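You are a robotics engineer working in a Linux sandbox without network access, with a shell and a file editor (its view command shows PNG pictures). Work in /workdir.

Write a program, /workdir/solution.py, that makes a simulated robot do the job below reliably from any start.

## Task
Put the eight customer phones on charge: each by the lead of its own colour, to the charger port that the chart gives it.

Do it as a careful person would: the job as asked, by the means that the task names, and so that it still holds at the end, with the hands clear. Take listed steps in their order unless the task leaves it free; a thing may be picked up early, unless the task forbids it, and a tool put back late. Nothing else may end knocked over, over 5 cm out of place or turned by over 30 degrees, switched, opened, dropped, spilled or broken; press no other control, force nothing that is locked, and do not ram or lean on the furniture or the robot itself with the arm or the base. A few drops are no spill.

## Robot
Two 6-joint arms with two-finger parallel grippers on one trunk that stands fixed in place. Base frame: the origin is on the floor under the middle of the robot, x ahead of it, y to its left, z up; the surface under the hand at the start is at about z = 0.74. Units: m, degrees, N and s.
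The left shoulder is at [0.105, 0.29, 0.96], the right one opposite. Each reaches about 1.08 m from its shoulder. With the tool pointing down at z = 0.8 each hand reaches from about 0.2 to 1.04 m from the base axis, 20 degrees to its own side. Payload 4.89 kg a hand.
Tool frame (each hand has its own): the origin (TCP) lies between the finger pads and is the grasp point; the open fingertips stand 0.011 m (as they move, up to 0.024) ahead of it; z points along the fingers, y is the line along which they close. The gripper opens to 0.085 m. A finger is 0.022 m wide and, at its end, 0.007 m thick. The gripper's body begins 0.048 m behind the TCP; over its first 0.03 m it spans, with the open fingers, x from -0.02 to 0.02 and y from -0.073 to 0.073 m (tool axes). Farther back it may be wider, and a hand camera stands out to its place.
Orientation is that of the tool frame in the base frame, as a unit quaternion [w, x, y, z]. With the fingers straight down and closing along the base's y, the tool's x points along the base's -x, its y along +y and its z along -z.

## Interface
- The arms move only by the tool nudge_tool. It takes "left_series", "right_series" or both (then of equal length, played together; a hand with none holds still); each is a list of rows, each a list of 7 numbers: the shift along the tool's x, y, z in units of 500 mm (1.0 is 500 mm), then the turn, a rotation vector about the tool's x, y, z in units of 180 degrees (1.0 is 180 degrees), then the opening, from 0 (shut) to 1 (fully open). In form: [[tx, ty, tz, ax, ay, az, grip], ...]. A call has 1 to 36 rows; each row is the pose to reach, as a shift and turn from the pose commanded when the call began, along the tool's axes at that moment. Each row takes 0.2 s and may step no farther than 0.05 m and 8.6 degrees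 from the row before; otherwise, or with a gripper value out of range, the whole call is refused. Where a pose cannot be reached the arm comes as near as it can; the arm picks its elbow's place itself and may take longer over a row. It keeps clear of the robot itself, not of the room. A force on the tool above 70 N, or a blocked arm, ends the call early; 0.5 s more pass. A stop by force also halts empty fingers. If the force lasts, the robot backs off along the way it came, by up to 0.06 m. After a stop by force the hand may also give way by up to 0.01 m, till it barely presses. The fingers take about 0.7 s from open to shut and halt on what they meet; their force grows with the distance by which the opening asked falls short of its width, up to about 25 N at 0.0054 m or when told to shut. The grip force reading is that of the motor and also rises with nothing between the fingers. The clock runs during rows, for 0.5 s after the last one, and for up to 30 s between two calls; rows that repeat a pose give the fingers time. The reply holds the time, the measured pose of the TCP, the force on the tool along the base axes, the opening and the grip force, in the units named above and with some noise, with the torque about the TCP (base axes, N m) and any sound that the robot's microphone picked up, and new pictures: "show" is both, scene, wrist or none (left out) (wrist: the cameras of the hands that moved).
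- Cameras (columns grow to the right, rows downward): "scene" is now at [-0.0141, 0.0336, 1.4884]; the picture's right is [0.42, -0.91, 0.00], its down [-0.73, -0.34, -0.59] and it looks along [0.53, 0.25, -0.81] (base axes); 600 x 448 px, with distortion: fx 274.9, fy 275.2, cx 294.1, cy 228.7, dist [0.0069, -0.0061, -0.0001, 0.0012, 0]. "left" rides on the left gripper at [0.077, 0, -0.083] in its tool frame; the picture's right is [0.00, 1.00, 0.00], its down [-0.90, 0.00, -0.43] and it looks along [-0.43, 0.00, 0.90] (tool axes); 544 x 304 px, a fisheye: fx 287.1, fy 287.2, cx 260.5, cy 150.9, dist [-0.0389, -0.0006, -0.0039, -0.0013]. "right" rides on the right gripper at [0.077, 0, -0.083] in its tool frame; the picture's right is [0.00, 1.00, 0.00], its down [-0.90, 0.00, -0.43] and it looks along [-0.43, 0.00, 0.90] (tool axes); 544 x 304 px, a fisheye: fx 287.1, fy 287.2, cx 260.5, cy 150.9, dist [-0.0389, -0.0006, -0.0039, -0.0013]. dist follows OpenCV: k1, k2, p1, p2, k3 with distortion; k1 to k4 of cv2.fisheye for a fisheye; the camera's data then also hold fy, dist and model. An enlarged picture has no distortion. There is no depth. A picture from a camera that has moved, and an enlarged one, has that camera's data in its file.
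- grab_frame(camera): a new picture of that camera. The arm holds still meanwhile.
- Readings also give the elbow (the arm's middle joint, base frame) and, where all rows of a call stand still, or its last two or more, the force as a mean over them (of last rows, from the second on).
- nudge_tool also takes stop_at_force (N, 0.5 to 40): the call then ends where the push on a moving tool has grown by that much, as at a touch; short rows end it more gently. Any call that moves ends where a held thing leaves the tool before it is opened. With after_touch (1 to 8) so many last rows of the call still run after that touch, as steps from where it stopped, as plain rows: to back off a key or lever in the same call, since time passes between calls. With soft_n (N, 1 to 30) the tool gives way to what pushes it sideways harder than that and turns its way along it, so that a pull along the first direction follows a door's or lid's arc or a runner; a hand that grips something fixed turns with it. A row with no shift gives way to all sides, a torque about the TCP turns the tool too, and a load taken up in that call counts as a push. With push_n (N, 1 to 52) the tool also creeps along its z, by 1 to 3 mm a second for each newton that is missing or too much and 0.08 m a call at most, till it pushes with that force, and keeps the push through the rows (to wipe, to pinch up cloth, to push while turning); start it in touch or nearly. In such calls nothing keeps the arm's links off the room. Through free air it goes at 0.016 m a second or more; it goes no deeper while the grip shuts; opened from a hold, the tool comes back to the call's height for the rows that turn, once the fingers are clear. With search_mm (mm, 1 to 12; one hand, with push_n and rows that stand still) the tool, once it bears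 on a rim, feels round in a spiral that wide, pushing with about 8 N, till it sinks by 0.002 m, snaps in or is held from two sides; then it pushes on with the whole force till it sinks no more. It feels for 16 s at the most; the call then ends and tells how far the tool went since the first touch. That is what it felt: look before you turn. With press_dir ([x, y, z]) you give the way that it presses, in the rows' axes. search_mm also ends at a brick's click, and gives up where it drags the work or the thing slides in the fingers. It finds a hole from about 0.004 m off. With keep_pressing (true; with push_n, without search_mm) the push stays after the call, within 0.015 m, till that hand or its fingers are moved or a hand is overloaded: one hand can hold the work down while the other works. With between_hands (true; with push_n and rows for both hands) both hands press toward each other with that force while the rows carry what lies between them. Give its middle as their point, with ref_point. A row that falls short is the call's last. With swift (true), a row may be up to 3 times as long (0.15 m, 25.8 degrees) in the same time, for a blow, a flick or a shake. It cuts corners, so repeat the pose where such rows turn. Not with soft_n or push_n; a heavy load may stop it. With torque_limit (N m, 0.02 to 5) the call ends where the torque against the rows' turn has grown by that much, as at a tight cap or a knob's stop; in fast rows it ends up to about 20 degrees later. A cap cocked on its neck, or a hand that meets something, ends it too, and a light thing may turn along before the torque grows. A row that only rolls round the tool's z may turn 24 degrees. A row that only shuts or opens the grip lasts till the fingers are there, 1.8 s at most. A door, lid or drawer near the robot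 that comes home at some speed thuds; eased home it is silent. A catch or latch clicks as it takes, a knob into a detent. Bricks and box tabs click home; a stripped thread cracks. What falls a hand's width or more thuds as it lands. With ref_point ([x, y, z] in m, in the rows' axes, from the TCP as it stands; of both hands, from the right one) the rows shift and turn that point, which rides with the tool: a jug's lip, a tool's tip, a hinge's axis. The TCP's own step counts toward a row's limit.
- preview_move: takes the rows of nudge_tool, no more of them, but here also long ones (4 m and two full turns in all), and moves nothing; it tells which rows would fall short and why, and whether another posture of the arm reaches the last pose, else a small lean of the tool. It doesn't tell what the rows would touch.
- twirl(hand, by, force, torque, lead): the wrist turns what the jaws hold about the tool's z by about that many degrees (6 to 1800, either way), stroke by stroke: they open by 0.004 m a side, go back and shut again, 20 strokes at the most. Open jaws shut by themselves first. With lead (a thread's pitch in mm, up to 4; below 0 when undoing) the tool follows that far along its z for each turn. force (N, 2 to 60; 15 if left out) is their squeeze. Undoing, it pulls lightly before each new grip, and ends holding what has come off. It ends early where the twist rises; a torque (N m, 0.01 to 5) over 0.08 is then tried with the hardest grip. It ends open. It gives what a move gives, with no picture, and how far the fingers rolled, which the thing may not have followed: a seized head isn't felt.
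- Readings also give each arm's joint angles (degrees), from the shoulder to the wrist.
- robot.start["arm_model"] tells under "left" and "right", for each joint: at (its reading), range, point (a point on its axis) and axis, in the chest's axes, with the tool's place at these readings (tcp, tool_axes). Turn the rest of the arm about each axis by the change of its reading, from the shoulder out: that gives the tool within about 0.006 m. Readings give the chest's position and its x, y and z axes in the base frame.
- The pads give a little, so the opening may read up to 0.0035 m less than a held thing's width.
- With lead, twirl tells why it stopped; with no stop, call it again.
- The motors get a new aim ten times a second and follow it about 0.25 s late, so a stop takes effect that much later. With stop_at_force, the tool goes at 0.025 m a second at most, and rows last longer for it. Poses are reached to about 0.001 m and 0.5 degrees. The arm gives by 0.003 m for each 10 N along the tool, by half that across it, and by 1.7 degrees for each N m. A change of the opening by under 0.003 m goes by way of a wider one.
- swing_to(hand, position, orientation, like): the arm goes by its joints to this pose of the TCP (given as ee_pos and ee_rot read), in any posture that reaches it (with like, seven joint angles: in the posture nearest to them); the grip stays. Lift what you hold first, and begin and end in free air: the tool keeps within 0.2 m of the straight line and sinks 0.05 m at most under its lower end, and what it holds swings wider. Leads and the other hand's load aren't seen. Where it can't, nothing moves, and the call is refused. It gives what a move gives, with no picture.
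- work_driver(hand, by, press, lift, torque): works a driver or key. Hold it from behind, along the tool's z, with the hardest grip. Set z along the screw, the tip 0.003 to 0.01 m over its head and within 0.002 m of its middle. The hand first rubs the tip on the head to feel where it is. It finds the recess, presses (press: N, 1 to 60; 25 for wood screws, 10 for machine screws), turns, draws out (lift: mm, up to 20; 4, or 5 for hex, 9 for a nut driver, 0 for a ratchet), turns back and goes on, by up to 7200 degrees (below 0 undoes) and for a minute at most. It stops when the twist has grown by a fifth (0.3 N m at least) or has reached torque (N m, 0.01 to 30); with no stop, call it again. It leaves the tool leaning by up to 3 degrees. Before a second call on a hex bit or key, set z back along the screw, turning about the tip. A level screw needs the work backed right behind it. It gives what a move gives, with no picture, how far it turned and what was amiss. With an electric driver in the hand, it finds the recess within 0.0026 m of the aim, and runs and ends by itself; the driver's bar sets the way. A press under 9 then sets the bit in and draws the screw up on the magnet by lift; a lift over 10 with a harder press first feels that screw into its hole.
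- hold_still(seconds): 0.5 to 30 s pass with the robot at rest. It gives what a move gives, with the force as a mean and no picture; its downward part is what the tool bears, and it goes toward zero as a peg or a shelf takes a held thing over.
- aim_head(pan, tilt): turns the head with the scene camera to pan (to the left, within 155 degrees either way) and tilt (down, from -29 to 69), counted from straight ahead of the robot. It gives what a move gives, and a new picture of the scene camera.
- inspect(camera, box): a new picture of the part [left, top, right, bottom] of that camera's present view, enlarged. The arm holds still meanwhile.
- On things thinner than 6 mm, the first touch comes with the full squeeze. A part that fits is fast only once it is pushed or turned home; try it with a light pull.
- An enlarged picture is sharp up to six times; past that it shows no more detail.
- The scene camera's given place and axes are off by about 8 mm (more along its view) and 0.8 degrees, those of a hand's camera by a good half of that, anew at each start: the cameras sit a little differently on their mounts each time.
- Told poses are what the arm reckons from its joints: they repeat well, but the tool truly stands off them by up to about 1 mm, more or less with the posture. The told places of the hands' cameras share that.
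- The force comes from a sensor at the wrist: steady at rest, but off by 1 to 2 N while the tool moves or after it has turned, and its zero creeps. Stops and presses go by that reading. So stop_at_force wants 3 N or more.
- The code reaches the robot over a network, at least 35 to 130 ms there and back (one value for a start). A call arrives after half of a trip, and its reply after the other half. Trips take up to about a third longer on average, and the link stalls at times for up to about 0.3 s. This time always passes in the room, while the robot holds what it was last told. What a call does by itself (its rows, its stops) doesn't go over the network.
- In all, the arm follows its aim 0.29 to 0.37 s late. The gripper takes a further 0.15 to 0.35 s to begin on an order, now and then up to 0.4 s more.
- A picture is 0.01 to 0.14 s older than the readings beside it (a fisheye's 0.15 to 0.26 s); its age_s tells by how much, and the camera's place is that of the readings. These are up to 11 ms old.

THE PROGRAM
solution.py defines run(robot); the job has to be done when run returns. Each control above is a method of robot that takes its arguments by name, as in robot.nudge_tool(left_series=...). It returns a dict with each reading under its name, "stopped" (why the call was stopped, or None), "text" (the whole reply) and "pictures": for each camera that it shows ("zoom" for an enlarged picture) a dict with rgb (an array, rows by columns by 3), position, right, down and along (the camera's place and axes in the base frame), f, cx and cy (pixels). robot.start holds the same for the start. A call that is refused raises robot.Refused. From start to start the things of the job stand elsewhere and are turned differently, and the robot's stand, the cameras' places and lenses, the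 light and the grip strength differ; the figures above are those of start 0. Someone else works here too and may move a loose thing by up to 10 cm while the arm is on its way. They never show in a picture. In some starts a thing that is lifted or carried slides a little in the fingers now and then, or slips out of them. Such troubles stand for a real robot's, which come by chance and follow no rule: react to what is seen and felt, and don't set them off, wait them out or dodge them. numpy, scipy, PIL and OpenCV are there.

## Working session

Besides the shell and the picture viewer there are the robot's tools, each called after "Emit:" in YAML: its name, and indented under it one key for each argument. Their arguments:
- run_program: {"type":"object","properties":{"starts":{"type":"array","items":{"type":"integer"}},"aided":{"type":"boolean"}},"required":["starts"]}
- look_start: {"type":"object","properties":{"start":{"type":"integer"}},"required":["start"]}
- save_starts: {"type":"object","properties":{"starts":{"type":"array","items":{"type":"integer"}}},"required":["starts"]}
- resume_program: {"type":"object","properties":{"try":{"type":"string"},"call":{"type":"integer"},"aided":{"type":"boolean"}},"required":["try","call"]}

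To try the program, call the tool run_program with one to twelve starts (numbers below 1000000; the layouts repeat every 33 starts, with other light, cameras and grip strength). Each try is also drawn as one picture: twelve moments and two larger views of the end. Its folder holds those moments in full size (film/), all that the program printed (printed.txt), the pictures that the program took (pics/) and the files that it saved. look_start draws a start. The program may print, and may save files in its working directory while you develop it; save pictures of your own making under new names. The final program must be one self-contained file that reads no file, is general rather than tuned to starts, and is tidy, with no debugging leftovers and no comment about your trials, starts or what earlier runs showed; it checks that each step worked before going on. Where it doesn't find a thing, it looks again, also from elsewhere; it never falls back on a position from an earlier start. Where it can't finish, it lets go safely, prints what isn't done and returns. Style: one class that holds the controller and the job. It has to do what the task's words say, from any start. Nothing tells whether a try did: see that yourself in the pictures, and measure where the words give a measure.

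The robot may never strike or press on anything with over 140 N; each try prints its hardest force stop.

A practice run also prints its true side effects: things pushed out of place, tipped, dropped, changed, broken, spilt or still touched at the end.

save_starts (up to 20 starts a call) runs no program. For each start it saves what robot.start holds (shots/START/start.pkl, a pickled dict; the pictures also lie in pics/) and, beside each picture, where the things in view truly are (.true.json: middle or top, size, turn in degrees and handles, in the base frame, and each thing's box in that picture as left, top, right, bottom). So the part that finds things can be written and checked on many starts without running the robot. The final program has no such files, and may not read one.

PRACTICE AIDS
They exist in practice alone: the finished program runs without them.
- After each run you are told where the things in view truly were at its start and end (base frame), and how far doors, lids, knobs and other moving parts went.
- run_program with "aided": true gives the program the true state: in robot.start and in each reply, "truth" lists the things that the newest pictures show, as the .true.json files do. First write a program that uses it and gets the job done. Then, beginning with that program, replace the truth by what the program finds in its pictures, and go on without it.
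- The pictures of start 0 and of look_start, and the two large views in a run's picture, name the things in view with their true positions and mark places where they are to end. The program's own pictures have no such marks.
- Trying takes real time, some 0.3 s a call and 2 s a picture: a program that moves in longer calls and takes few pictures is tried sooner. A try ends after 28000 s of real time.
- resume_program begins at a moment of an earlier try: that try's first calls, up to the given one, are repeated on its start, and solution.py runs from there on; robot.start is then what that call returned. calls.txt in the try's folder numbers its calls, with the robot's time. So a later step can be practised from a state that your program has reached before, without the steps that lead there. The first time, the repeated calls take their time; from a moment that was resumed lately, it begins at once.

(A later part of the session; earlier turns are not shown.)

```bash
cd /workdir; cat src/c_plug.py src/d_grip.py
```

```text
def colour_table():
    """Sample tints, taken against the wood, with their labels: 0 for the background."""
    def light(rgb):
        return (np.array(rgb, float) / 255) ** 2.2

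    wood, rows = light(WOOD), []
    for shade in (0.08, 0.15, 0.3, 0.5, 0.7, 1.0, 1.4):
        rows += [(0, shade * (light(rgb) + sheen)) for sheen in (0, 0.06)
                 for rgb in (WOOD, (160, 112, 76), (160, 124, 78), (138, 100, 76))]
    rows += [(0, light(np.array(cast) * grey)) for grey in (8, 20, 35, 55, 80, 105)
             for cast in ((1, 1, 1), (0.92, 1, 1.15), (1.15, 1, 0.88))]
    for label, (name, colour) in enumerate(COLOURS.items(), 1):
        fringe, *shares = (0.08, 0.3, 0.6, 1) if name == "white" else (0.25, 0.7, 1)
        rows += [(0, shade * (fringe * light(colour.rgb) + (1 - fringe) * wood)) for shade in (0.6, 1)]
        rows += [(label, shade * (share * light(colour.rgb) + (1 - share) * wood + sheen))
                 for shade, share, sheen in product((0.35, 0.5, 0.7, 1, 1.4), shares, (0, 0.05))]
    tints = tint(255 * np.array([value for _, value in rows]) ** (1 / 2.2)) - tint(WOOD)
    cells = grid(*[np.arange(-TINT_CELLS, TINT_CELLS) + 0.5] * 3) * TINT_STEP
    nearest = cKDTree(tints * [1, 1, 0.5]).query(cells * [1, 1, 0.5])[1]
    return np.array([label for label, _ in rows], np.uint8)[nearest].reshape((2 * TINT_CELLS,) * 3)


TINT_CELLS, TINT_STEP = 40, np.array([0.04, 0.04, 0.06])


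def label_colours(view, table, wood):
    """For each pixel the number of its lead colour, from 1, or 0."""
    tints = tint(cv2.GaussianBlur(view.rgb, (0, 0), 0.8))
    for reach in (0.3, 0.2, 0.15):
        like = np.linalg.norm(tints[..., :2] - wood[:2], axis=-1) < reach
        like &= tints[..., 2] > np.percentile(tints[..., 2], 75) - 0.7
        if like.mean() < 0.02:
            return np.zeros(like.shape, np.uint8)
        wood = np.median(tints[like], 0)
    small = cv2.resize(np.dstack([(tints - wood) * like[..., None], like]).astype(np.float32),
                       (32, 32), interpolation=cv2.INTER_AREA)
    small = cv2.GaussianBlur(small, (0, 0), 2.5)
    tints -= wood + cv2.resize(small[..., :3] / (small[..., 3:] + 0.01), like.shape[::-1])
    cells = np.clip(np.floor(tints / TINT_STEP) + TINT_CELLS, 0, 2 * TINT_CELLS - 1).astype(int)
    return cv2.medianBlur(table[cells[..., 0], cells[..., 1], cells[..., 2]], 3)


def colour_mask(view, label, point):
    """1 where the picture shows that colour, with soft edges at the scale of the point."""
    per_mm = pixels_per_mm(view, point)
    kernel = cv2.getStructuringElement(cv2.MORPH_ELLIPSE, (2 * round(1.2 * per_mm) + 1,) * 2)
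    mask = cv2.morphologyEx((view.labels == label).astype(np.uint8), cv2.MORPH_CLOSE, kernel)
    mask = np.where(view.hidden, 0.4, mask * (view.labels > 0))
    return cv2.GaussianBlur(mask.astype(np.float32), (0, 0), 0.6 * per_mm)


def ring(x, width, thick, corner):
    """Points round a rounded rectangle that stands across the plug at x."""
    angle = np.radians(np.arange(0, 360, 90)[:, None] + np.linspace(0.01, 89.99, 7)).ravel()
    cos, sin = np.cos(angle), np.sin(angle)
    return np.stack([np.full_like(cos, x), np.sign(cos) * (width / 2 - corner) + corner * cos,
                     np.sign(sin) * (thick / 2 - corner) + corner * sin], -1)


def plug_parts(shape):
    """The corner points of the body, the sleeve, the first bit of cable and the metal tip."""
    def rod(*stations):
        return np.vstack([ring(x, 2 * r, 2 * r, r) for x, r in stations])

    bevel, end = 0.5 * MM, -shape.length - SLEEVE.length
    body = np.vstack([ring(x, shape.width - 2 * cut, shape.thick - 2 * cut, shape.round - cut)
                      for x, cut in ((0, bevel), (-bevel, 0),
                                     (bevel - shape.length, 0), (-shape.length, bevel))])
    return (body, rod((-shape.length, SLEEVE.wide), (end, SLEEVE.narrow)),
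            rod((end + MM, CABLE.width), (end - 8 * MM, CABLE.width)),
            np.vstack([ring(*section) for section in shape.tip]))


def about_middle(frames, shape, six):
    """Plug poses shifted along their own axes and turned about the middle of the body."""
    return frames @ pose([-shape.length / 2, 0, 0]) @ twist(six) @ pose([shape.length / 2, 0, 0])


def plug_outline(view, shape, frame):
    """Points of the plug (own frame) on its outline, and outward normals in pixels.

    The shiny tip counts only where the view is of a held plug, whose flanks the pads hide.
    """
    parts = plug_parts(shape)
    pixels = [project(view, out_of(frame, part)).astype(np.float32) for part in parts]
    hulls = [cv2.convexHull(part, returnPoints=False)[:, 0] for part in pixels]
    eye = into(frame, view.frame[:3, 3])
    per_mm = pixels_per_mm(view, frame[:3, 3])
    hiding = [(0, (1, 2, 3) if eye[0] > 0 else (1, 2)), (1, (0, 2)), (3, (0,))]
    points, normals = [], []
    for own, others in hiding if view.pads else hiding[:2]:
        loop = np.append(hulls[own], hulls[own][0])
        sides = np.diff(pixels[own][loop], axis=0)
        run = np.append(0, np.cumsum(np.linalg.norm(sides, axis=1)))
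        marks = np.arange(0.01, run[-1], 0.7 * per_mm)
        spots = np.stack([np.interp(marks, run, c) for c in parts[own][loop].T], -1)
        free = np.array([all(cv2.pointPolygonTest(pixels[k][hulls[k]], tuple(p), True) < -0.4 * per_mm
                             for k in others) for p in project(view, out_of(frame, spots))])
        if view.pads and own == 0:
            free &= abs(into(view.pads.tool, out_of(frame, spots))[:, 1]) < view.pads.gap / 2 - 1.2 * MM
        points.append(spots[free])
        normals.append(unit(sides[np.searchsorted(run, marks[free]) - 1][:, ::-1] * [1, -1]))
    return np.vstack(points), np.vstack(normals)


def plug_likeness(views, masks, shape, frames):
    """How well plug poses match the masks of its colour: 1 at best."""
    score, place, axis = 0.0, frames[:, :3, 3], frames[:, :3, 0]
    for view, mask in zip(views, masks):
        rim = max(1.1, 2.2 / pixels_per_mm(view, place[0])) * MM
        sight = unit(place - view.frame[:3, 3])
        across = unit(np.cross(axis, sight))

        def reach(way):
            return (abs((way * frames[:, :3, 1]).sum(1)) * (shape.width / 2 - shape.round)
                    + abs((way * frames[:, :3, 2]).sum(1)) * (shape.thick / 2 - shape.round)
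                    + shape.round)

        half, slant = reach(across), np.minimum(abs((axis * sight).sum(1)), 0.9)
        end = (reach(np.cross(axis, across)) * slant + rim) / np.sqrt(1 - slant ** 2)
        rear, zero = -shape.length, 0 * half
        stations = np.linspace(-MM, rear + MM, 5)
        inner = [(x + zero, s * (half - MM)) for x in stations for s in (-1, -0.5, 0.5, 1)]
        inner += [(rear - x * MM + zero, zero) for x in (3, 5, 7, 9, 11)]
        outer = [(x + zero, s * (half + rim)) for x in stations for s in (-1, 1)]
        outer += [(end + shape.pale * shape.tip[-1, 0], s * half) for s in (-0.6, -0.2, 0.2, 0.6)]
        outer += [(end + MM, s * (half - 0.5 * MM)) for s in (-1, 1)]
        outer += [(rear - end - x * MM, s * (SLEEVE.wide + rim) + zero)
                  for x in (0, 1.5, 4) for s in (-1, 1)]
        for sign, spots in ((1, inner), (-1, outer)):
            points = np.array([place + x[:, None] * axis + y[:, None] * across for x, y in spots])
            score = score + sign * sample(mask, project(view, points)).mean(0)
    return score / len(views)


def search_plug(views, masks, shape, guess, spread, random):
    """The best matching pose near a guess; spread is along and about the plug's own axes."""
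    best, body = guess[None], plug_parts(shape)[0][::3]
    for scale in (1.0, 0.7, 0.5, 0.35, 0.25, 0.17, 0.1, 0.05):
        tries = np.vstack([best, about_middle(best[random.integers(len(best), size=1200)], shape,
                                              random.normal(size=(1200, 6)) * spread * scale)])
        lowest = carried(tries, body)[..., 2].min(1)
        score = (plug_likeness(views, masks, shape, tries) - 0.25 * tries[:, 2, 0] ** 2
                 - np.maximum(-30 * (lowest + MM), np.minimum(4 * abs(lowest), 0.06)))
        best = tries[np.argsort(-score)[:25]]
    return best[0], score.max()


def spot_plugs(view, label, shape, random):
    """The likeliest poses of such a plug on the desk, each with its likeness."""
    middle = on_level(view, np.array(view.labels.shape[::-1]) / 2, 0.0)
    mask, per_mm = colour_mask(view, label, middle), pixels_per_mm(view, middle)
    depth = cv2.distanceTransform((mask > 0.5).astype(np.uint8), cv2.DIST_L2, 5) / per_mm
    pixels = np.argwhere((depth > 3) & (depth > cv2.dilate(depth, np.ones((5, 5))) - 0.7))[:, ::-1]
    if not len(pixels):
        return []
    places = on_level(view, random.permutation(pixels)[:300], 5 * MM)
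    rots = turned(np.arange(0, 360, 15)[:, None], 0, np.array([0, 90])).reshape(-1, 3, 3)
    frames = (pose(places[:, None], rots) @ pose([shape.length / 2, 0, 0])).reshape(-1, 4, 4)
    score, found = plug_likeness([view], [mask], shape, frames), []
    while len(found) < 3 and score.max() > 0.4:
        plug, likeness = search_plug([view], [mask], shape, frames[score.argmax()],
                                     np.array([2 * MM, MM, MM, 0.1, 0.07, 0.07]), random)
        yaw, _, roll = Rotation.from_matrix(plug[:3, :3]).as_euler("ZYX", degrees=True)
        middle = on_level(view, project(view, out_of(plug, [-shape.length / 2, 0, 0])), 5 * MM)
        found.append((likeness, pose(middle, turned(yaw, 0, 90 * round(roll / 90)))
                      @ pose([shape.length / 2, 0, 0])))
        for spot in (places[score.argmax() // len(rots)], middle):
            score[np.repeat(np.linalg.norm(places - spot, axis=1), len(rots)) < 0.016] = 0
    return found


def trace_lead(view, label):
    """The places on the desk that the largest patch of this colour covers; none if it is small."""
    mask = cv2.morphologyEx((view.labels == label).astype(np.uint8), cv2.MORPH_OPEN, np.ones((2, 2)))
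    patches = cv2.connectedComponents(cv2.dilate(mask, np.ones((15, 15))))[1] * mask
    largest = 1 + np.bincount(patches.ravel(), minlength=2)[1:].argmax()
    places = on_level(view, np.argwhere(patches == largest)[:, ::-1], CABLE.round)
    if len(places) and len(places) > 200 * pixels_per_mm(view, places[0]) ** 2:
        return places
    return places[:0]


def straight_stretches(places, random):
    """Poses, as of plugs, of straight bits of bare cable among the places that a lead covers."""
    tree, found = cKDTree(places), []
    for place in random.permutation(places)[:40]:
        near = places[tree.query_ball_point(place, 0.014)]
        _, spread, axes = np.linalg.svd((near - near.mean(0)) / np.sqrt(len(near)), False)
        if spread[0] > 7 * MM and spread[1] < 1.6 * MM:
            yaw = np.degrees(np.arctan2(axes[0, 1], axes[0, 0]))
            found.append(pose(near.mean(0), turned(yaw)) @ pose([CABLE.length / 2, 0, 0]))
    return found


def edge_offsets(view, pixels, normals, reach):
    """For each outline point, how far out the nearest strong edge lies and how strong it is."""
    steps = np.arange(-reach - 2, reach + 2.1, 0.5)
    along = normals[:, ::-1] * [1, -1]
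    lines = pixels[:, None] + steps[:, None] * normals[:, None]
    profile = sum(sample(view.rgb, lines + s * along[:, None]) for s in (-1.5, 0, 1.5)) / 3
    slope = ndimage.gaussian_filter1d(profile, 1.8, axis=1, order=1)
    grey = slope.mean(-1, keepdims=True)
    strength = np.linalg.norm(grey + 2 * (slope - grey), axis=-1)
    peaks = (strength[:, 1:-1] >= strength[:, :-2]) & (strength[:, 1:-1] > strength[:, 2:])
    pick = 1 + (peaks * np.sqrt(strength[:, 1:-1]) * np.exp(-(steps[1:-1] / reach) ** 2)).argmax(1)
    before, at, after = (strength[np.arange(len(pick)), pick + k] for k in (-1, 0, 1))
    fine = np.clip((after - before) / np.maximum(2 * at - before - after, 1e-6) / 2, -1, 1)
    return steps[pick] + 0.5 * fine, at * peaks.any(1)


def fit_plug(views, shape, guess, spread, reaches=(1.5, 0.9, 0.5, 0.35)):
    """Draws the plug's outline onto the edges. Gives the pose and the share that lies on one."""
    def placed(six):
        return about_middle(guess, shape, six[:6] * spread)

    def misses(unknowns):
        frame, slack = placed(unknowns), 0.12 * unknowns[6:].reshape(-1, 2)
        return np.concatenate([
            (((project(view, out_of(frame, points)) - edge) / per_mm + shift) * normals).sum(1)
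            for view, shift, (points, edge, normals, per_mm) in zip(views, slack, seen)])

    eye = np.eye(6 + 2 * len(views))
    unknowns = 0 * eye[0]
    for reach in reaches:
        seen, weights, frame = [], [], placed(unknowns)
        for view in views:
            points, normals = plug_outline(view, shape, frame)
            pixels = project(view, out_of(frame, points))
            per_mm = pixels_per_mm(view, frame[:3, 3])
            offset, strength = edge_offsets(view, pixels, normals, max(reach * per_mm, 2.0))
            seen.append((points, pixels + offset[:, None] * normals, normals, per_mm))
            weights.append(np.minimum(strength / 4, 1) * in_picture(view, pixels, reach * per_mm + 3))
        weights = np.concatenate(weights)
        for _ in range(4):
            miss = misses(unknowns)
            slopes = np.stack([misses(unknowns + 0.01 * e) - miss for e in eye], 1) / 0.01
            trust = slopes.T * weights / (1 + (miss / (0.2 * reach)) ** 2) / 0.15 ** 2
            unknowns = unknowns - np.linalg.solve(trust @ slopes + eye, trust @ miss + unknowns)
    return placed(unknowns), np.mean(np.exp(-(misses(unknowns) / 0.2) ** 2) * (weights > 0.3))


def measure_plug(views, label, shape, guess, random):
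    """The pose of a plug that lies near the guess, and the share of its outline that is seen."""
    masks = [colour_mask(view, label, guess[:3, 3]) for view in views]
    spread = np.array([5 * MM, 5 * MM, 5 * MM, 0.5, 0.2, 0.25])
    rough, likeness = max(
        (search_plug(views, masks, shape, about_middle(guess, shape, [0, 0, 0, 0, 0, turn]),
                     spread * wider, random) for turn, wider in ((0, 1), (0, 2.5), (np.pi, 1.5))),
        key=lambda found: found[1])
    if likeness < 0.5:
        return rough, 0.0
    return max((fit_plug(views, shape, rough @ pose(rot=turned(roll=roll)), spread)
                for roll in (0, -25, 25, -50, 50, 90)), key=lambda found: found[1])


# ---------------------------------------------------------------- grips

def finger_reach(opening):
    """How far the fingertips stand ahead of the TCP; they swing on links."""
    return FINGER_TIP - 0.057 + np.sqrt(0.057 ** 2 - (opening / 2 - 0.007) ** 2)


def finger_corners(opening):
    reach = opening / 2 + FINGER_THICK
    return grid([-FINGER_HALF, FINGER_HALF], [-reach, reach], [FINGER_TIP])


def breadth(shape, roll):
    """How broad a plug's body is when rolled by so many degrees."""
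    sin, cos = abs(np.sin(np.radians(roll))), abs(np.cos(np.radians(roll)))
    return shape.width * cos + shape.thick * sin + 2 * shape.round * (1 - cos - sin)


def grips_of(shape, plug):
    """Ways to pinch a lying plug's body from its sides, as deeply as the desk allows.

    The slope is the tool's angle to the plug, the skew the plug's roll between the pads.
    """
    roll = np.degrees(np.arctan2(plug[2, 1], plug[2, 2]))
    bank = 0 if shape.width == shape.thick else (roll + 45) % 90 - 45
    skew = roll - 7 * np.sign(bank) * (abs(bank) > 7)
    level = plug @ pose(rot=turned(roll=-skew))
    width, depth = breadth(shape, skew), breadth(shape, skew + 90)
    grips = []
    for slope, side in product((30, 35, 42, 50, 58, 65, 72, 80, 90, 101, 112, 123, 135), (1, -1)):
        rot = turned(pitch=90 + slope) @ turned(180 if side > 0 else 0)
        sin, cos = np.sin(np.radians(slope)), abs(np.cos(np.radians(slope)))
        setback = shape.setback + np.clip(slope - 90, 0, 25) / 5 * MM
        end = [-setback - FINGER_HALF * sin, 0, FINGER_HALF * cos - depth / 2 - 2 * MM]
        own = pose(end - FINGER_TIP * rot[:, 2], rot)
        lift = max(0.6 * MM - out_of(level @ own, finger_corners(width + 0.008))[:, 2].min(), 0)
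        tool = level @ shifted(own, lift * UP)
        grips.append(Record(tool=tool, held=np.linalg.inv(tool) @ plug, width=width, slope=slope,
                            side=side, skew=skew, short=max(lift - 2.6 * MM, 0)))
    return grips


def hovering(tool):
    """The pose from which a grip is looked over and approached."""
    return shifted(tool, 0.018 * UP) @ pose([0, 0, -0.032])


def backed_off(tool):
    """The pose in which the open fingers are clear of a seated plug."""
    return tool @ pose([0, 0, -0.04])


def crowding(views, grip, gap):
    """The share of the desk under and between the fingers that other things cover."""
    half = grip.width / 2
    across = np.arange(half + 1.6 * MM, half + gap + FINGER_THICK + MM, MM)
    spots = out_of(grip.tool, grid(np.linspace(-FINGER_HALF, FINGER_HALF, 12), [*across, *-across],
                                   FINGER_TIP - np.array([0, 2, 4, 6]) * MM))
    spots = spots[spots[:, 2] < spots[:, 2].min() + 4 * MM] * [1, 1, 0] + 2 * MM * UP
    bare = [sample(((view.labels == 0) & ~view.hidden).astype(np.float32), project(view, spots))
            for view in views]
    return np.mean(np.max(bare, 0) < 0.5)
```

```bash
cd /workdir; sed -n 1,400p src/e_main.py
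```

```text
class PhoneCharger:
    """The robot's controller and the job. Poses are in the station's frame unless named told."""

    def __init__(self, robot):
        self.robot, self.reading = robot, robot.start
        self.lenses = dict(robot.start["pictures"])
        self.random = np.random.default_rng(0)
        self.table = colour_table()
        self.aim = {hand: self.told(hand) for hand in HANDS}
        self.opening = dict.fromkeys(HANDS, FULL_OPENING)
        self.mount = {camera: np.eye(4) for camera in (*HANDS, "scene")}
        self.station = dict(self.mount)
        self.hand, self.calibrated, self.held = "left", set(), None
        self.ends, self.surveys = [], []
        self.troubles = RuntimeError, robot.Refused

    # ------------------------------------------------------------ moving

    def told(self, hand):
        w, x, y, z = self.reading[hand + "_ee_rot"]
        return pose(self.reading[hand + "_ee_pos"], Rotation.from_quat([x, y, z, w]).as_matrix())

    def tool(self, hand=None):
        hand = hand or self.hand
        return np.linalg.inv(self.station[hand]) @ self.told(hand)

    def joints(self, hand, frames):
        return inverse(hand, self.station[hand] @ frames)

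    def width(self):
        return self.reading[self.hand + "_gripper_width"]

    def force(self):
        return np.array(self.reading[self.hand + "_wrist_force"])

    def play(self, frames, opening=None, **options):
        """Takes the working hand through these poses, one a row. Tells why it stopped, if it did."""
        hand = self.hand
        if opening is not None:
            self.opening[hand] = opening
        frames = self.station[hand] @ np.array(frames)
        for part in np.array_split(frames, -(-len(frames) // 36)):
            steps = np.linalg.inv(self.aim[hand]) @ part
            rows = np.c_[steps[:, :3, 3] / 0.5,
                         Rotation.from_matrix(steps[:, :3, :3]).as_rotvec() / np.pi,
                         np.full(len(part), self.opening[hand] / FULL_OPENING)]
            self.reading = self.robot.nudge_tool(**{hand + "_series": rows.tolist()}, **options)
            told = self.told(hand)
            distance, angle = apart(part[-1], told)
            followed = distance < 0.8 * MM and angle < 0.6 or "stop_at_force" in options
            self.aim[hand] = part[-1] if followed and not self.reading["stopped"] else told
            if self.reading["stopped"]:
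                return self.reading["stopped"]
        return None

    def glide(self, *goals, step=0.03, opening=None, **options):
        """A short move along straight lines."""
        frames = [np.linalg.inv(self.station[self.hand]) @ self.aim[self.hand]]
        for goal in goals:
            distance, angle = apart(frames[-1], goal)
            count = int(np.ceil(max(distance / step, angle / 6, 1)))
            share, start = np.arange(1, count + 1)[:, None] / count, frames[-1]
            turn = Rotation.from_matrix(start[:3, :3].T @ goal[:3, :3]).as_rotvec()
            frames += list(start @ twist(share * np.append(into(start, goal[:3, 3]), turn)))
        return self.play(frames[1:], opening, **options)

    def set_fingers(self, opening):
        self.play([np.linalg.inv(self.station[self.hand]) @ self.aim[self.hand]], opening)

    def phones(self):
        kinds = [COLOURS[end.colour] for end in self.ends if end.name == "phone"]
        return [box_at(slot, kind.half, 0.006, 0, kind.height)
                for slot, kind in zip(SLOTS, kinds or [COLOURS["blue"]] * 8)]

    def seated_plugs(self):
        return [box_at(end.socket, *abs(end.seats[0, :2, 1:3]) @ [end.shape.width, end.shape.thick] / 2,
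                       0, end.shape.length + SLEEVE.length) for end in self.ends if end.seated]

    def loops(self):
        """Boxes in which the cables of finished leads are likely to arch."""
        return [(-0.02, 0.14, min(end.socket[1], end.other.socket[1]) - 0.005,
                 max(end.socket[1], end.other.socket[1]) + 0.05, 0.0, 0.24)
                for end in self.ends if end.seated and end.name == "phone"]

    def room(self, hand, frames, opening):
        """For tool poses: the room to spare (negative: it collides), and how deep in the loops."""
        joints = self.joints(hand, frames)
        within = ((joints > JOINT_LOW) & (joints < JOINT_HIGH)).all(-1)
        room, tangle = np.full(within.shape, -1.0), np.zeros(within.shape)
        if not within.any():
            return room, tangle
        station, balls, other = self.station[hand], tool_balls(opening), HANDS[hand == "left"]
        tool = carried(frames[within], balls[:, :3])
        arm, arm_radii = arm_balls(hand, joints[within])
        arm = into(station, arm)
        moving = np.concatenate([tool[:, 12:], arm[:, :18]], 1)
        radii = np.append(balls[12:, 3] + 2 * MM, arm_radii[:18] + 0.01)
        rest = self.told(other) if hand == self.hand else pose(PARKED[other], FINGERS_DOWN)
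        others, other_radii = arm_balls(other, inverse(other, rest))
        others = into(station, np.vstack([others, out_of(rest, balls[12:, :3])]))
        boxes = [DESK, *WALLS, *FURNITURE, *self.phones(), *self.seated_plugs()]
        room[within] = np.min([
            (box_distance(tool[:, :12], boxes[1:]) - balls[:12, 3]).min(1),
            tool[:, :12, 2].min(1), (box_distance(moving, boxes) - radii).min(1),
            (box_distance(out_of(station, moving), TRUNK) - radii).min(1),
            ball_distance(moving, radii + 0.02, others, np.append(other_radii, balls[12:, 3])),
            ball_distance(moving[:, :-10], radii[:-10], arm[:, 18:], arm_radii[18:]),
            ball_distance(tool, balls[:, 3] + 0.01, arm[:, 8:15], arm_radii[8:15])], 0)
        tangle[within] = np.maximum(balls[:, 3] - box_distance(tool, self.loops()), 0).max(1)
        return room, tangle

    def effort(self, hand, frames, start=None):
        """How far the joints are from the start, in radians."""
        start = self.tool(hand) if start is None else start
        return np.nan_to_num(np.linalg.norm(
            self.joints(hand, frames) - self.joints(hand, start), axis=-1), nan=99)

    def leg(self, start, goal):
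        """Poses along a straight line, turning as they would if the joints ran evenly."""
        ends = self.joints(self.hand, np.array([start, goal]))
        count = int(max(apart(start, goal)[0] / 0.011, np.linalg.norm(ends[1] - ends[0]) / 0.03)) + 2
        turns = self.station[self.hand][:3, :3].T @ forward(
            self.hand, np.linspace(*ends, count))[:, :3, :3]
        return pose(np.linspace(start[:3, 3], goal[:3, 3], count), turns)[1:]

    def route(self, start, stops, goal, opening):
        """The cost and poses of a free way by these places; the tool leans there as it must."""
        hand, places = self.hand, [start[:3, 3]]
        for stop in (*stops, goal[:3, 3]):
            pieces = int(np.linalg.norm(stop - places[-1]) / 0.15) + 1 if stops else 1
            places += list(np.linspace(places[-1], stop, pieces + 1)[1:])
        direct = self.leg(start, goal)[:, :3, :3]
        bearing, lean = grid(range(0, 360, 45), (20, 40, 65)).T
        leans = np.vstack([[np.eye(3)], turned(bearing, lean) @ turned(-bearing)])
        turns = (leans[:, None] @ direct[np.linspace(0, len(direct) - 1, 6).astype(int)])
        layers = [start[None], *(pose(p, turns.reshape(-1, 3, 3)) for p in places[1:-1]), goal[None]]
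        joints = [np.nan_to_num(self.joints(hand, layer)) for layer in layers]
        tolls = []
        for k in range(1, len(layers)):
            room, tangle = self.room(hand, layers[k], opening)
            tolls.append(np.where(room < 0, np.inf, 150 * np.maximum(0.03 - room, 0) + 100 * tangle)
                         + ((joints[k - 1][:, None] - joints[k]) ** 2).sum(-1)
                         / (np.linalg.norm(places[k] - places[k - 1]) + 0.1))
        least = min(self.room(hand, start[None], opening)[0][0], 0) - MM
        for _ in range(8):
            total, before = np.zeros(1), []
            for toll in tolls:
                before.append((total[:, None] + toll).argmin(0))
                total = (total[:, None] + toll).min(0)
            if np.isinf(total[0]):
                break
            picks = [0]
            for links in reversed(before):
                picks.insert(0, links[picks[0]])
            legs = [self.leg(layers[k][picks[k]], layers[k + 1][picks[k + 1]])
                    for k in range(len(tolls))]
            rooms = [self.room(hand, leg, opening) for leg in legs]
            blocked = [k for k, (room, _) in enumerate(rooms) if room.min() < (-MM if k else least)]
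            if not blocked:
                room, tangle = np.hstack(rooms)
                return len(room) + 300 * (np.maximum(0.012 - room, 0) + tangle).sum(), legs
            for k in blocked:
                near = [np.linalg.norm(joints[j] - joints[j][picks[j]], axis=1) < 0.45
                        for j in (k, k + 1)]
                tolls[k][np.ix_(*near)] = np.inf
        return np.inf, None

    def travel(self, goal, ways=None, opening=None, step=0.047):
        """Moves the working hand by the best of the given ways, or else over what is in its way."""
        start = self.tool()
        if ways is None:
            ways = [[]] + [[np.append(frame[:2, 3], height) for frame in (start, goal)
                            if frame[2, 3] < height] for height in (0.12, 0.3, 0.42)]
            ways.append([(start[:3, 3] + goal[:3, 3]) / 2])
        wide = max(self.width(), opening or 0)
        cost, legs = np.inf, None
        for stops in ways:
            if cost > 1.5 * len(self.leg(start, goal)) + 15:
                cost, legs = min((cost, legs), self.route(start, stops, goal, wide), key=lambda r: r[0])
        if legs is None:
            raise RuntimeError("no free way for the arm")
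        rows, last = [start], start
        for leg in legs:
            for frame in leg:
                distance, angle = apart(rows[-1], frame)
                if distance > step or angle > 7.8:
                    rows.append(last)
                last = frame
            rows.append(last)
        stopped = self.play([*rows[1:], goal], opening)
        if stopped or apart(self.tool(), goal)[0] > 0.012:
            raise RuntimeError(f"the arm did not arrive ({stopped or 'it fell short'})")

    def park(self):
        rest = np.linalg.inv(self.station[self.hand]) @ pose(PARKED[self.hand], FINGERS_DOWN)
        if apart(self.tool(), rest)[0] > 0.02:
            self.travel(rest)

    def use(self, hand):
        """Makes this the working hand, with the other one parked."""
        if hand != self.hand:
            self.park()
            self.hand = hand
        if hand not in self.calibrated:
            self.calibrate()

    # ------------------------------------------------------------ looking

    def look(self, point, radius, camera=None):
        """An enlarged picture of the surroundings of a point."""
        camera = camera or self.hand
        lens, station = self.lenses[camera], self.station[camera]
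        eye = view_of(lens).told
        if camera in HANDS:
            eye = self.told(camera) @ pose(HAND_CAMERA, HAND_CAMERA_AXES)
        ray = into(eye @ self.mount[camera], out_of(station, point))
        size = np.array(lens["rgb"].shape[1::-1])
        half = int(np.clip(lens["f"] * np.arctan(radius / np.linalg.norm(ray)), 45, size[1] / 2))
        corner = np.clip(lens_pixel(lens, ray), half, size - half).astype(int) - half
        reply = self.robot.inspect(camera=camera, box=np.append(corner, corner + 2 * half).tolist())
        view = view_of(reply["pictures"]["zoom"])
        view.frame = np.linalg.inv(station) @ view.told @ self.mount[camera]
        return view

    def look_at_desk(self, point, radius):
        """A picture in which the leads' colours are labelled."""
        view = self.look(point, radius)
        solids = [box_corners(box) for box in FURNITURE + self.phones() + self.seated_plugs()]
        solids += [out_of(self.tool(), grid([-0.012, 0.012], [side * self.width() / 2, side * (
            self.width() / 2 + 0.009)], [-0.04, finger_reach(self.width())])) for side in (-1, 1)]
        view.hidden = hidden_pixels(view, solids)
        view.labels = label_colours(view, self.table, tint(WOOD)) * ~view.hidden
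        return view

    def viewpoint(self, hand, point, sights, distance, field, then=None):
        """The cost and tool pose of the handiest view of a point along one of these lines."""
        count = 4000
        yaw, bearing = self.random.uniform(-180, 180, (2, count))
        rots = (turned(bearing, 65 * self.random.random(count)) @ turned(yaw) @ FINGERS_DOWN)
        for k, near in enumerate((self.tool(hand), self.tool(hand) if then is None else then)):
            rots[k::6] = near[:3, :3] @ Rotation.from_rotvec(
                self.random.normal(0, 0.12, rots[k::6, 0].shape)).as_matrix()
        sights = sights[self.random.integers(len(sights), size=count)]
        rays = (sights[:, None] @ rots)[:, 0]
        seen = (abs(rays[:, 0] + 0.3) < field[0]) & (abs(rays[:, 1]) < field[1]) & (rays[:, 2] > 0)
        frames = pose(point - distance * sights - rots @ HAND_CAMERA, rots)[seen]
        room, tangle = self.room(hand, frames, FULL_OPENING)
        cost = self.effort(hand, frames) + 40 * tangle + np.where(room < 0.008, np.inf, 0)
        if then is not None:
            cost += 1.2 * self.effort(hand, frames, then)
        return cost.min(), frames[cost.argmin()]

    def sights(self, least, most, bearing=(-180, 180)):
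        """Random lines of sight that slant from the vertical by so many degrees."""
        return turned(self.random.uniform(*bearing, 200), -self.random.uniform(least, most, 200)) @ -UP

    def survey(self, spot, radius=0.17):
        """Pictures a part of the desk from above and remembers it."""
        options = []
        for hand, slant in product(HANDS, (8, 20, 35)):
            cost, frame = self.viewpoint(hand, spot, self.sights(0, slant), 0.4, (0.05, 0.2))
            options.append((cost + slant / 8 + 8 * (hand != self.hand), hand, frame))
        cost, hand, frame = min(options, key=lambda option: option[0])
        if np.isinf(cost):
            return None
        self.use(hand)
        self.travel(frame, opening=FULL_OPENING)
        view = self.look_at_desk(spot, radius)
        view.spot = spot
        self.surveys = [view] + [old for old in self.surveys if np.linalg.norm(old.spot - spot) > 0.04]
        return view

    def clutter(self, points, label):
        """For points on the desk: 1 where another lead was last seen, 0 where it was bare."""
        clutter, unseen = np.full(points.shape[:-1], 0.15), np.ones(points.shape[:-1], bool)
        loose = [end.label for end in self.ends if not end.seated and end.label != label]
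        for view in self.surveys:
            pixels = project(view, points * [1, 1, 0])
            shown = unseen & (sample((~view.hidden).astype(np.float32), pixels) > 0.5)
            taken = cv2.morphologyEx(np.isin(view.labels, loose).astype(np.float32),
                                     cv2.MORPH_OPEN, np.ones((2, 2)))
            clutter[shown] = sample(cv2.dilate(taken, np.ones((19, 19))), pixels)[shown]
            unseen &= ~shown
        barred = (box_distance(points, FURNITURE) < 0.005) | (
            box_distance(points * [1, 1, 0], [DESK]) > 0)
        return np.where(barred, 2.0, clutter)

    def find_station(self):
        """Places the station roughly with the head's camera, turning the head if need be."""
        for head in (None, (20, 48), (0, 45), (35, 50)):
            if head:
                self.aim_head(*head)
            station, likeness = find_station(view_of(self.lenses["scene"]))
            if likeness > 0.72:
                self.station = dict.fromkeys(self.station, station)
                return
        raise RuntimeError("the charging station is not in sight")

    def aim_head(self, pan, tilt):
        self.reading = self.robot.aim_head(pan=float(pan), tilt=float(tilt))
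        self.lenses["scene"] = self.reading["pictures"]["scene"]

    def calibrate(self):
        """Fixes the station and the camera's mount for the working hand, by the charger's lamps."""
        hand, sightings = self.hand, []
        side = 1 if hand == "left" else -1
        wide = [(0, 0.36, 0.17, (0, 15), (-180, 180)), (0, 0.42, 0.2, (10, 30), (-60, 60))]
        close = [(0.06, 0.16, 0.05, (48, 58), (-15, 15)), (0.05, 0.19, 0.06, (35, 45), (50, 75)),
                 (0.06, 0.21, 0.06, (0, 15), (-180, 180)), (0.02, 0.19, 0.06, (30, 45), (-70, -30))]
        for k, (along, distance, radius, slant, bearing) in enumerate(2 * wide + 2 * close):
            if (k < 4) == bool(sightings):
                continue
            point = LAMPS.mean(0) + [0, side * along, 0]
            cost, frame = self.viewpoint(hand, point, self.sights(*slant, bearing), distance,
                                         (0.06, 0.2))
            if np.isinf(cost):
                continue
            self.travel(frame, opening=FULL_OPENING)
            view, station = self.look(point, radius), self.station[hand]
            view.frame = station @ view.frame
            pixels = find_lamps(view, station[2, 3] + LAMPS[0, 2])
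            if not sightings:
                station = match_lamp_row(view, pixels, station)
            if station is None or len(match_lamps(view, pixels, station)[0]) < 2:
                continue
            sightings.append((view, *match_lamps(view, pixels, station)))
            self.station[hand], self.mount[hand], miss = adjust(sightings, station)
            if len(sightings) > 4 and miss < 0.3:
                self.calibrated.add(hand)
                for camera in set(self.station) - self.calibrated:
                    self.station[camera] = self.station[hand]
                return
        raise RuntimeError("the charger's lamps were not made out")

    def read_colours(self, points, radius):
        """The colours of the chart's icons or of the phones, seen from the head."""
        for turn in (0, 12, -12):
            ray = out_of(self.station["scene"], points.mean(0)) - self.lenses["scene"]["position"]
            if turn or unit(ray) @ self.lenses["scene"]["along"] < 0.9:
                self.aim_head(np.degrees(np.arctan2(ray[1], ray[0])) + turn,
                              np.degrees(np.arcsin(-unit(ray)[2])))
            names, mismatch = name_colours(self.look(points.mean(0), radius, "scene"), points, 0.025)
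            if mismatch < 0.45:
                return names
        raise RuntimeError("the colours of the chart or the phones were not made out")

    def read_job(self):
        """Lists both ends of each lead with their sockets, from the left phone to the right."""
        chart = self.read_colours(ICONS, 0.2)
        for slot, colour in zip(SLOTS, self.read_colours(SLOTS + [-0.028, 0, 0.12], 0.17)):
            kind, label = COLOURS[colour], list(COLOURS).index(colour) + 1
            pair = [Record(colour=colour, label=label, name=name, socket=socket, seated=None,
                           shape=Record(**vars(PLUGS[plug]), pale=colour == "white"), near=None,
                           laid=None,
                           seats=pose(socket, turned(np.array(yaws), 90)))
                    for name, plug, socket, yaws in (
                        ("charger", "usb", PORTS[chart.index(colour)], (0, 180)),
                        ("phone", kind.plug, slot + kind.height * UP,
                         (90, 270) if kind.plug == "flat" else range(0, 360, 15)))]
            pair[0].other, pair[1].other = pair[1], pair[0]
            self.ends += pair

    def sightings_of(self, end, views):
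        """The two likeliest poses of this plug or, if that is loose too, of the lead's other one."""
        found = []
        for view in views:
            spotted = {e.name: [] if e.seated else spot_plugs(view, e.label, e.shape, self.random)
                       for e in (end, end.other)}
            for which in (end, end.other):
                for likeness, plug in spotted[which.name]:
                    doubtful = any(
                        rival > likeness + (0.08 if which.name == "phone" else -0.08)
                        and apart(plug, other)[0] < 0.012 for rival, other in spotted[which.other.name])
                    if likeness > 0.72:
                        found.append((likeness - 0.3 * doubtful - 0.15 * (which is not end), which, plug))
        return [sighting[1:] for sighting in sorted(found, key=lambda sighting: -sighting[0])[:2]]

    def search(self, end):
        """Yields new pictures of where the lead may lie; with the places it covers, if it is central."""
        near, old = end.near, [view.spot for view in self.surveys]
        trace = max((trace_lead(view, end.label) for view in self.surveys), key=len, default=[])
        if near is None and len(trace):
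            near = trace.mean(0)
        likely = end.socket * [1, 2, 0] if near is None else near * [1, 1, 0]
        spots = sorted(SEARCH_SPOTS, key=lambda spot: np.linalg.norm(spot - likely) + 0.3 * any(
            near is None and np.allclose(spot, seen) for seen in old))
        for spot in spots if near is None else [likely, *spots]:
            if end.other.seated and np.linalg.norm((spot - end.other.socket)[:2]) > 0.3:
                continue
            for _ in range(2):
                view = self.survey(spot)
                if view is None:
                    break
                trace = [] if end.other.seated else trace_lead(view, end.label)
                middle = np.mean(trace, 0) * [1, 1, 0] if len(trace) else spot
                central, spot = np.linalg.norm(middle - spot) < 0.05, middle
                yield view, trace if central else []
                if central:
                    break
```

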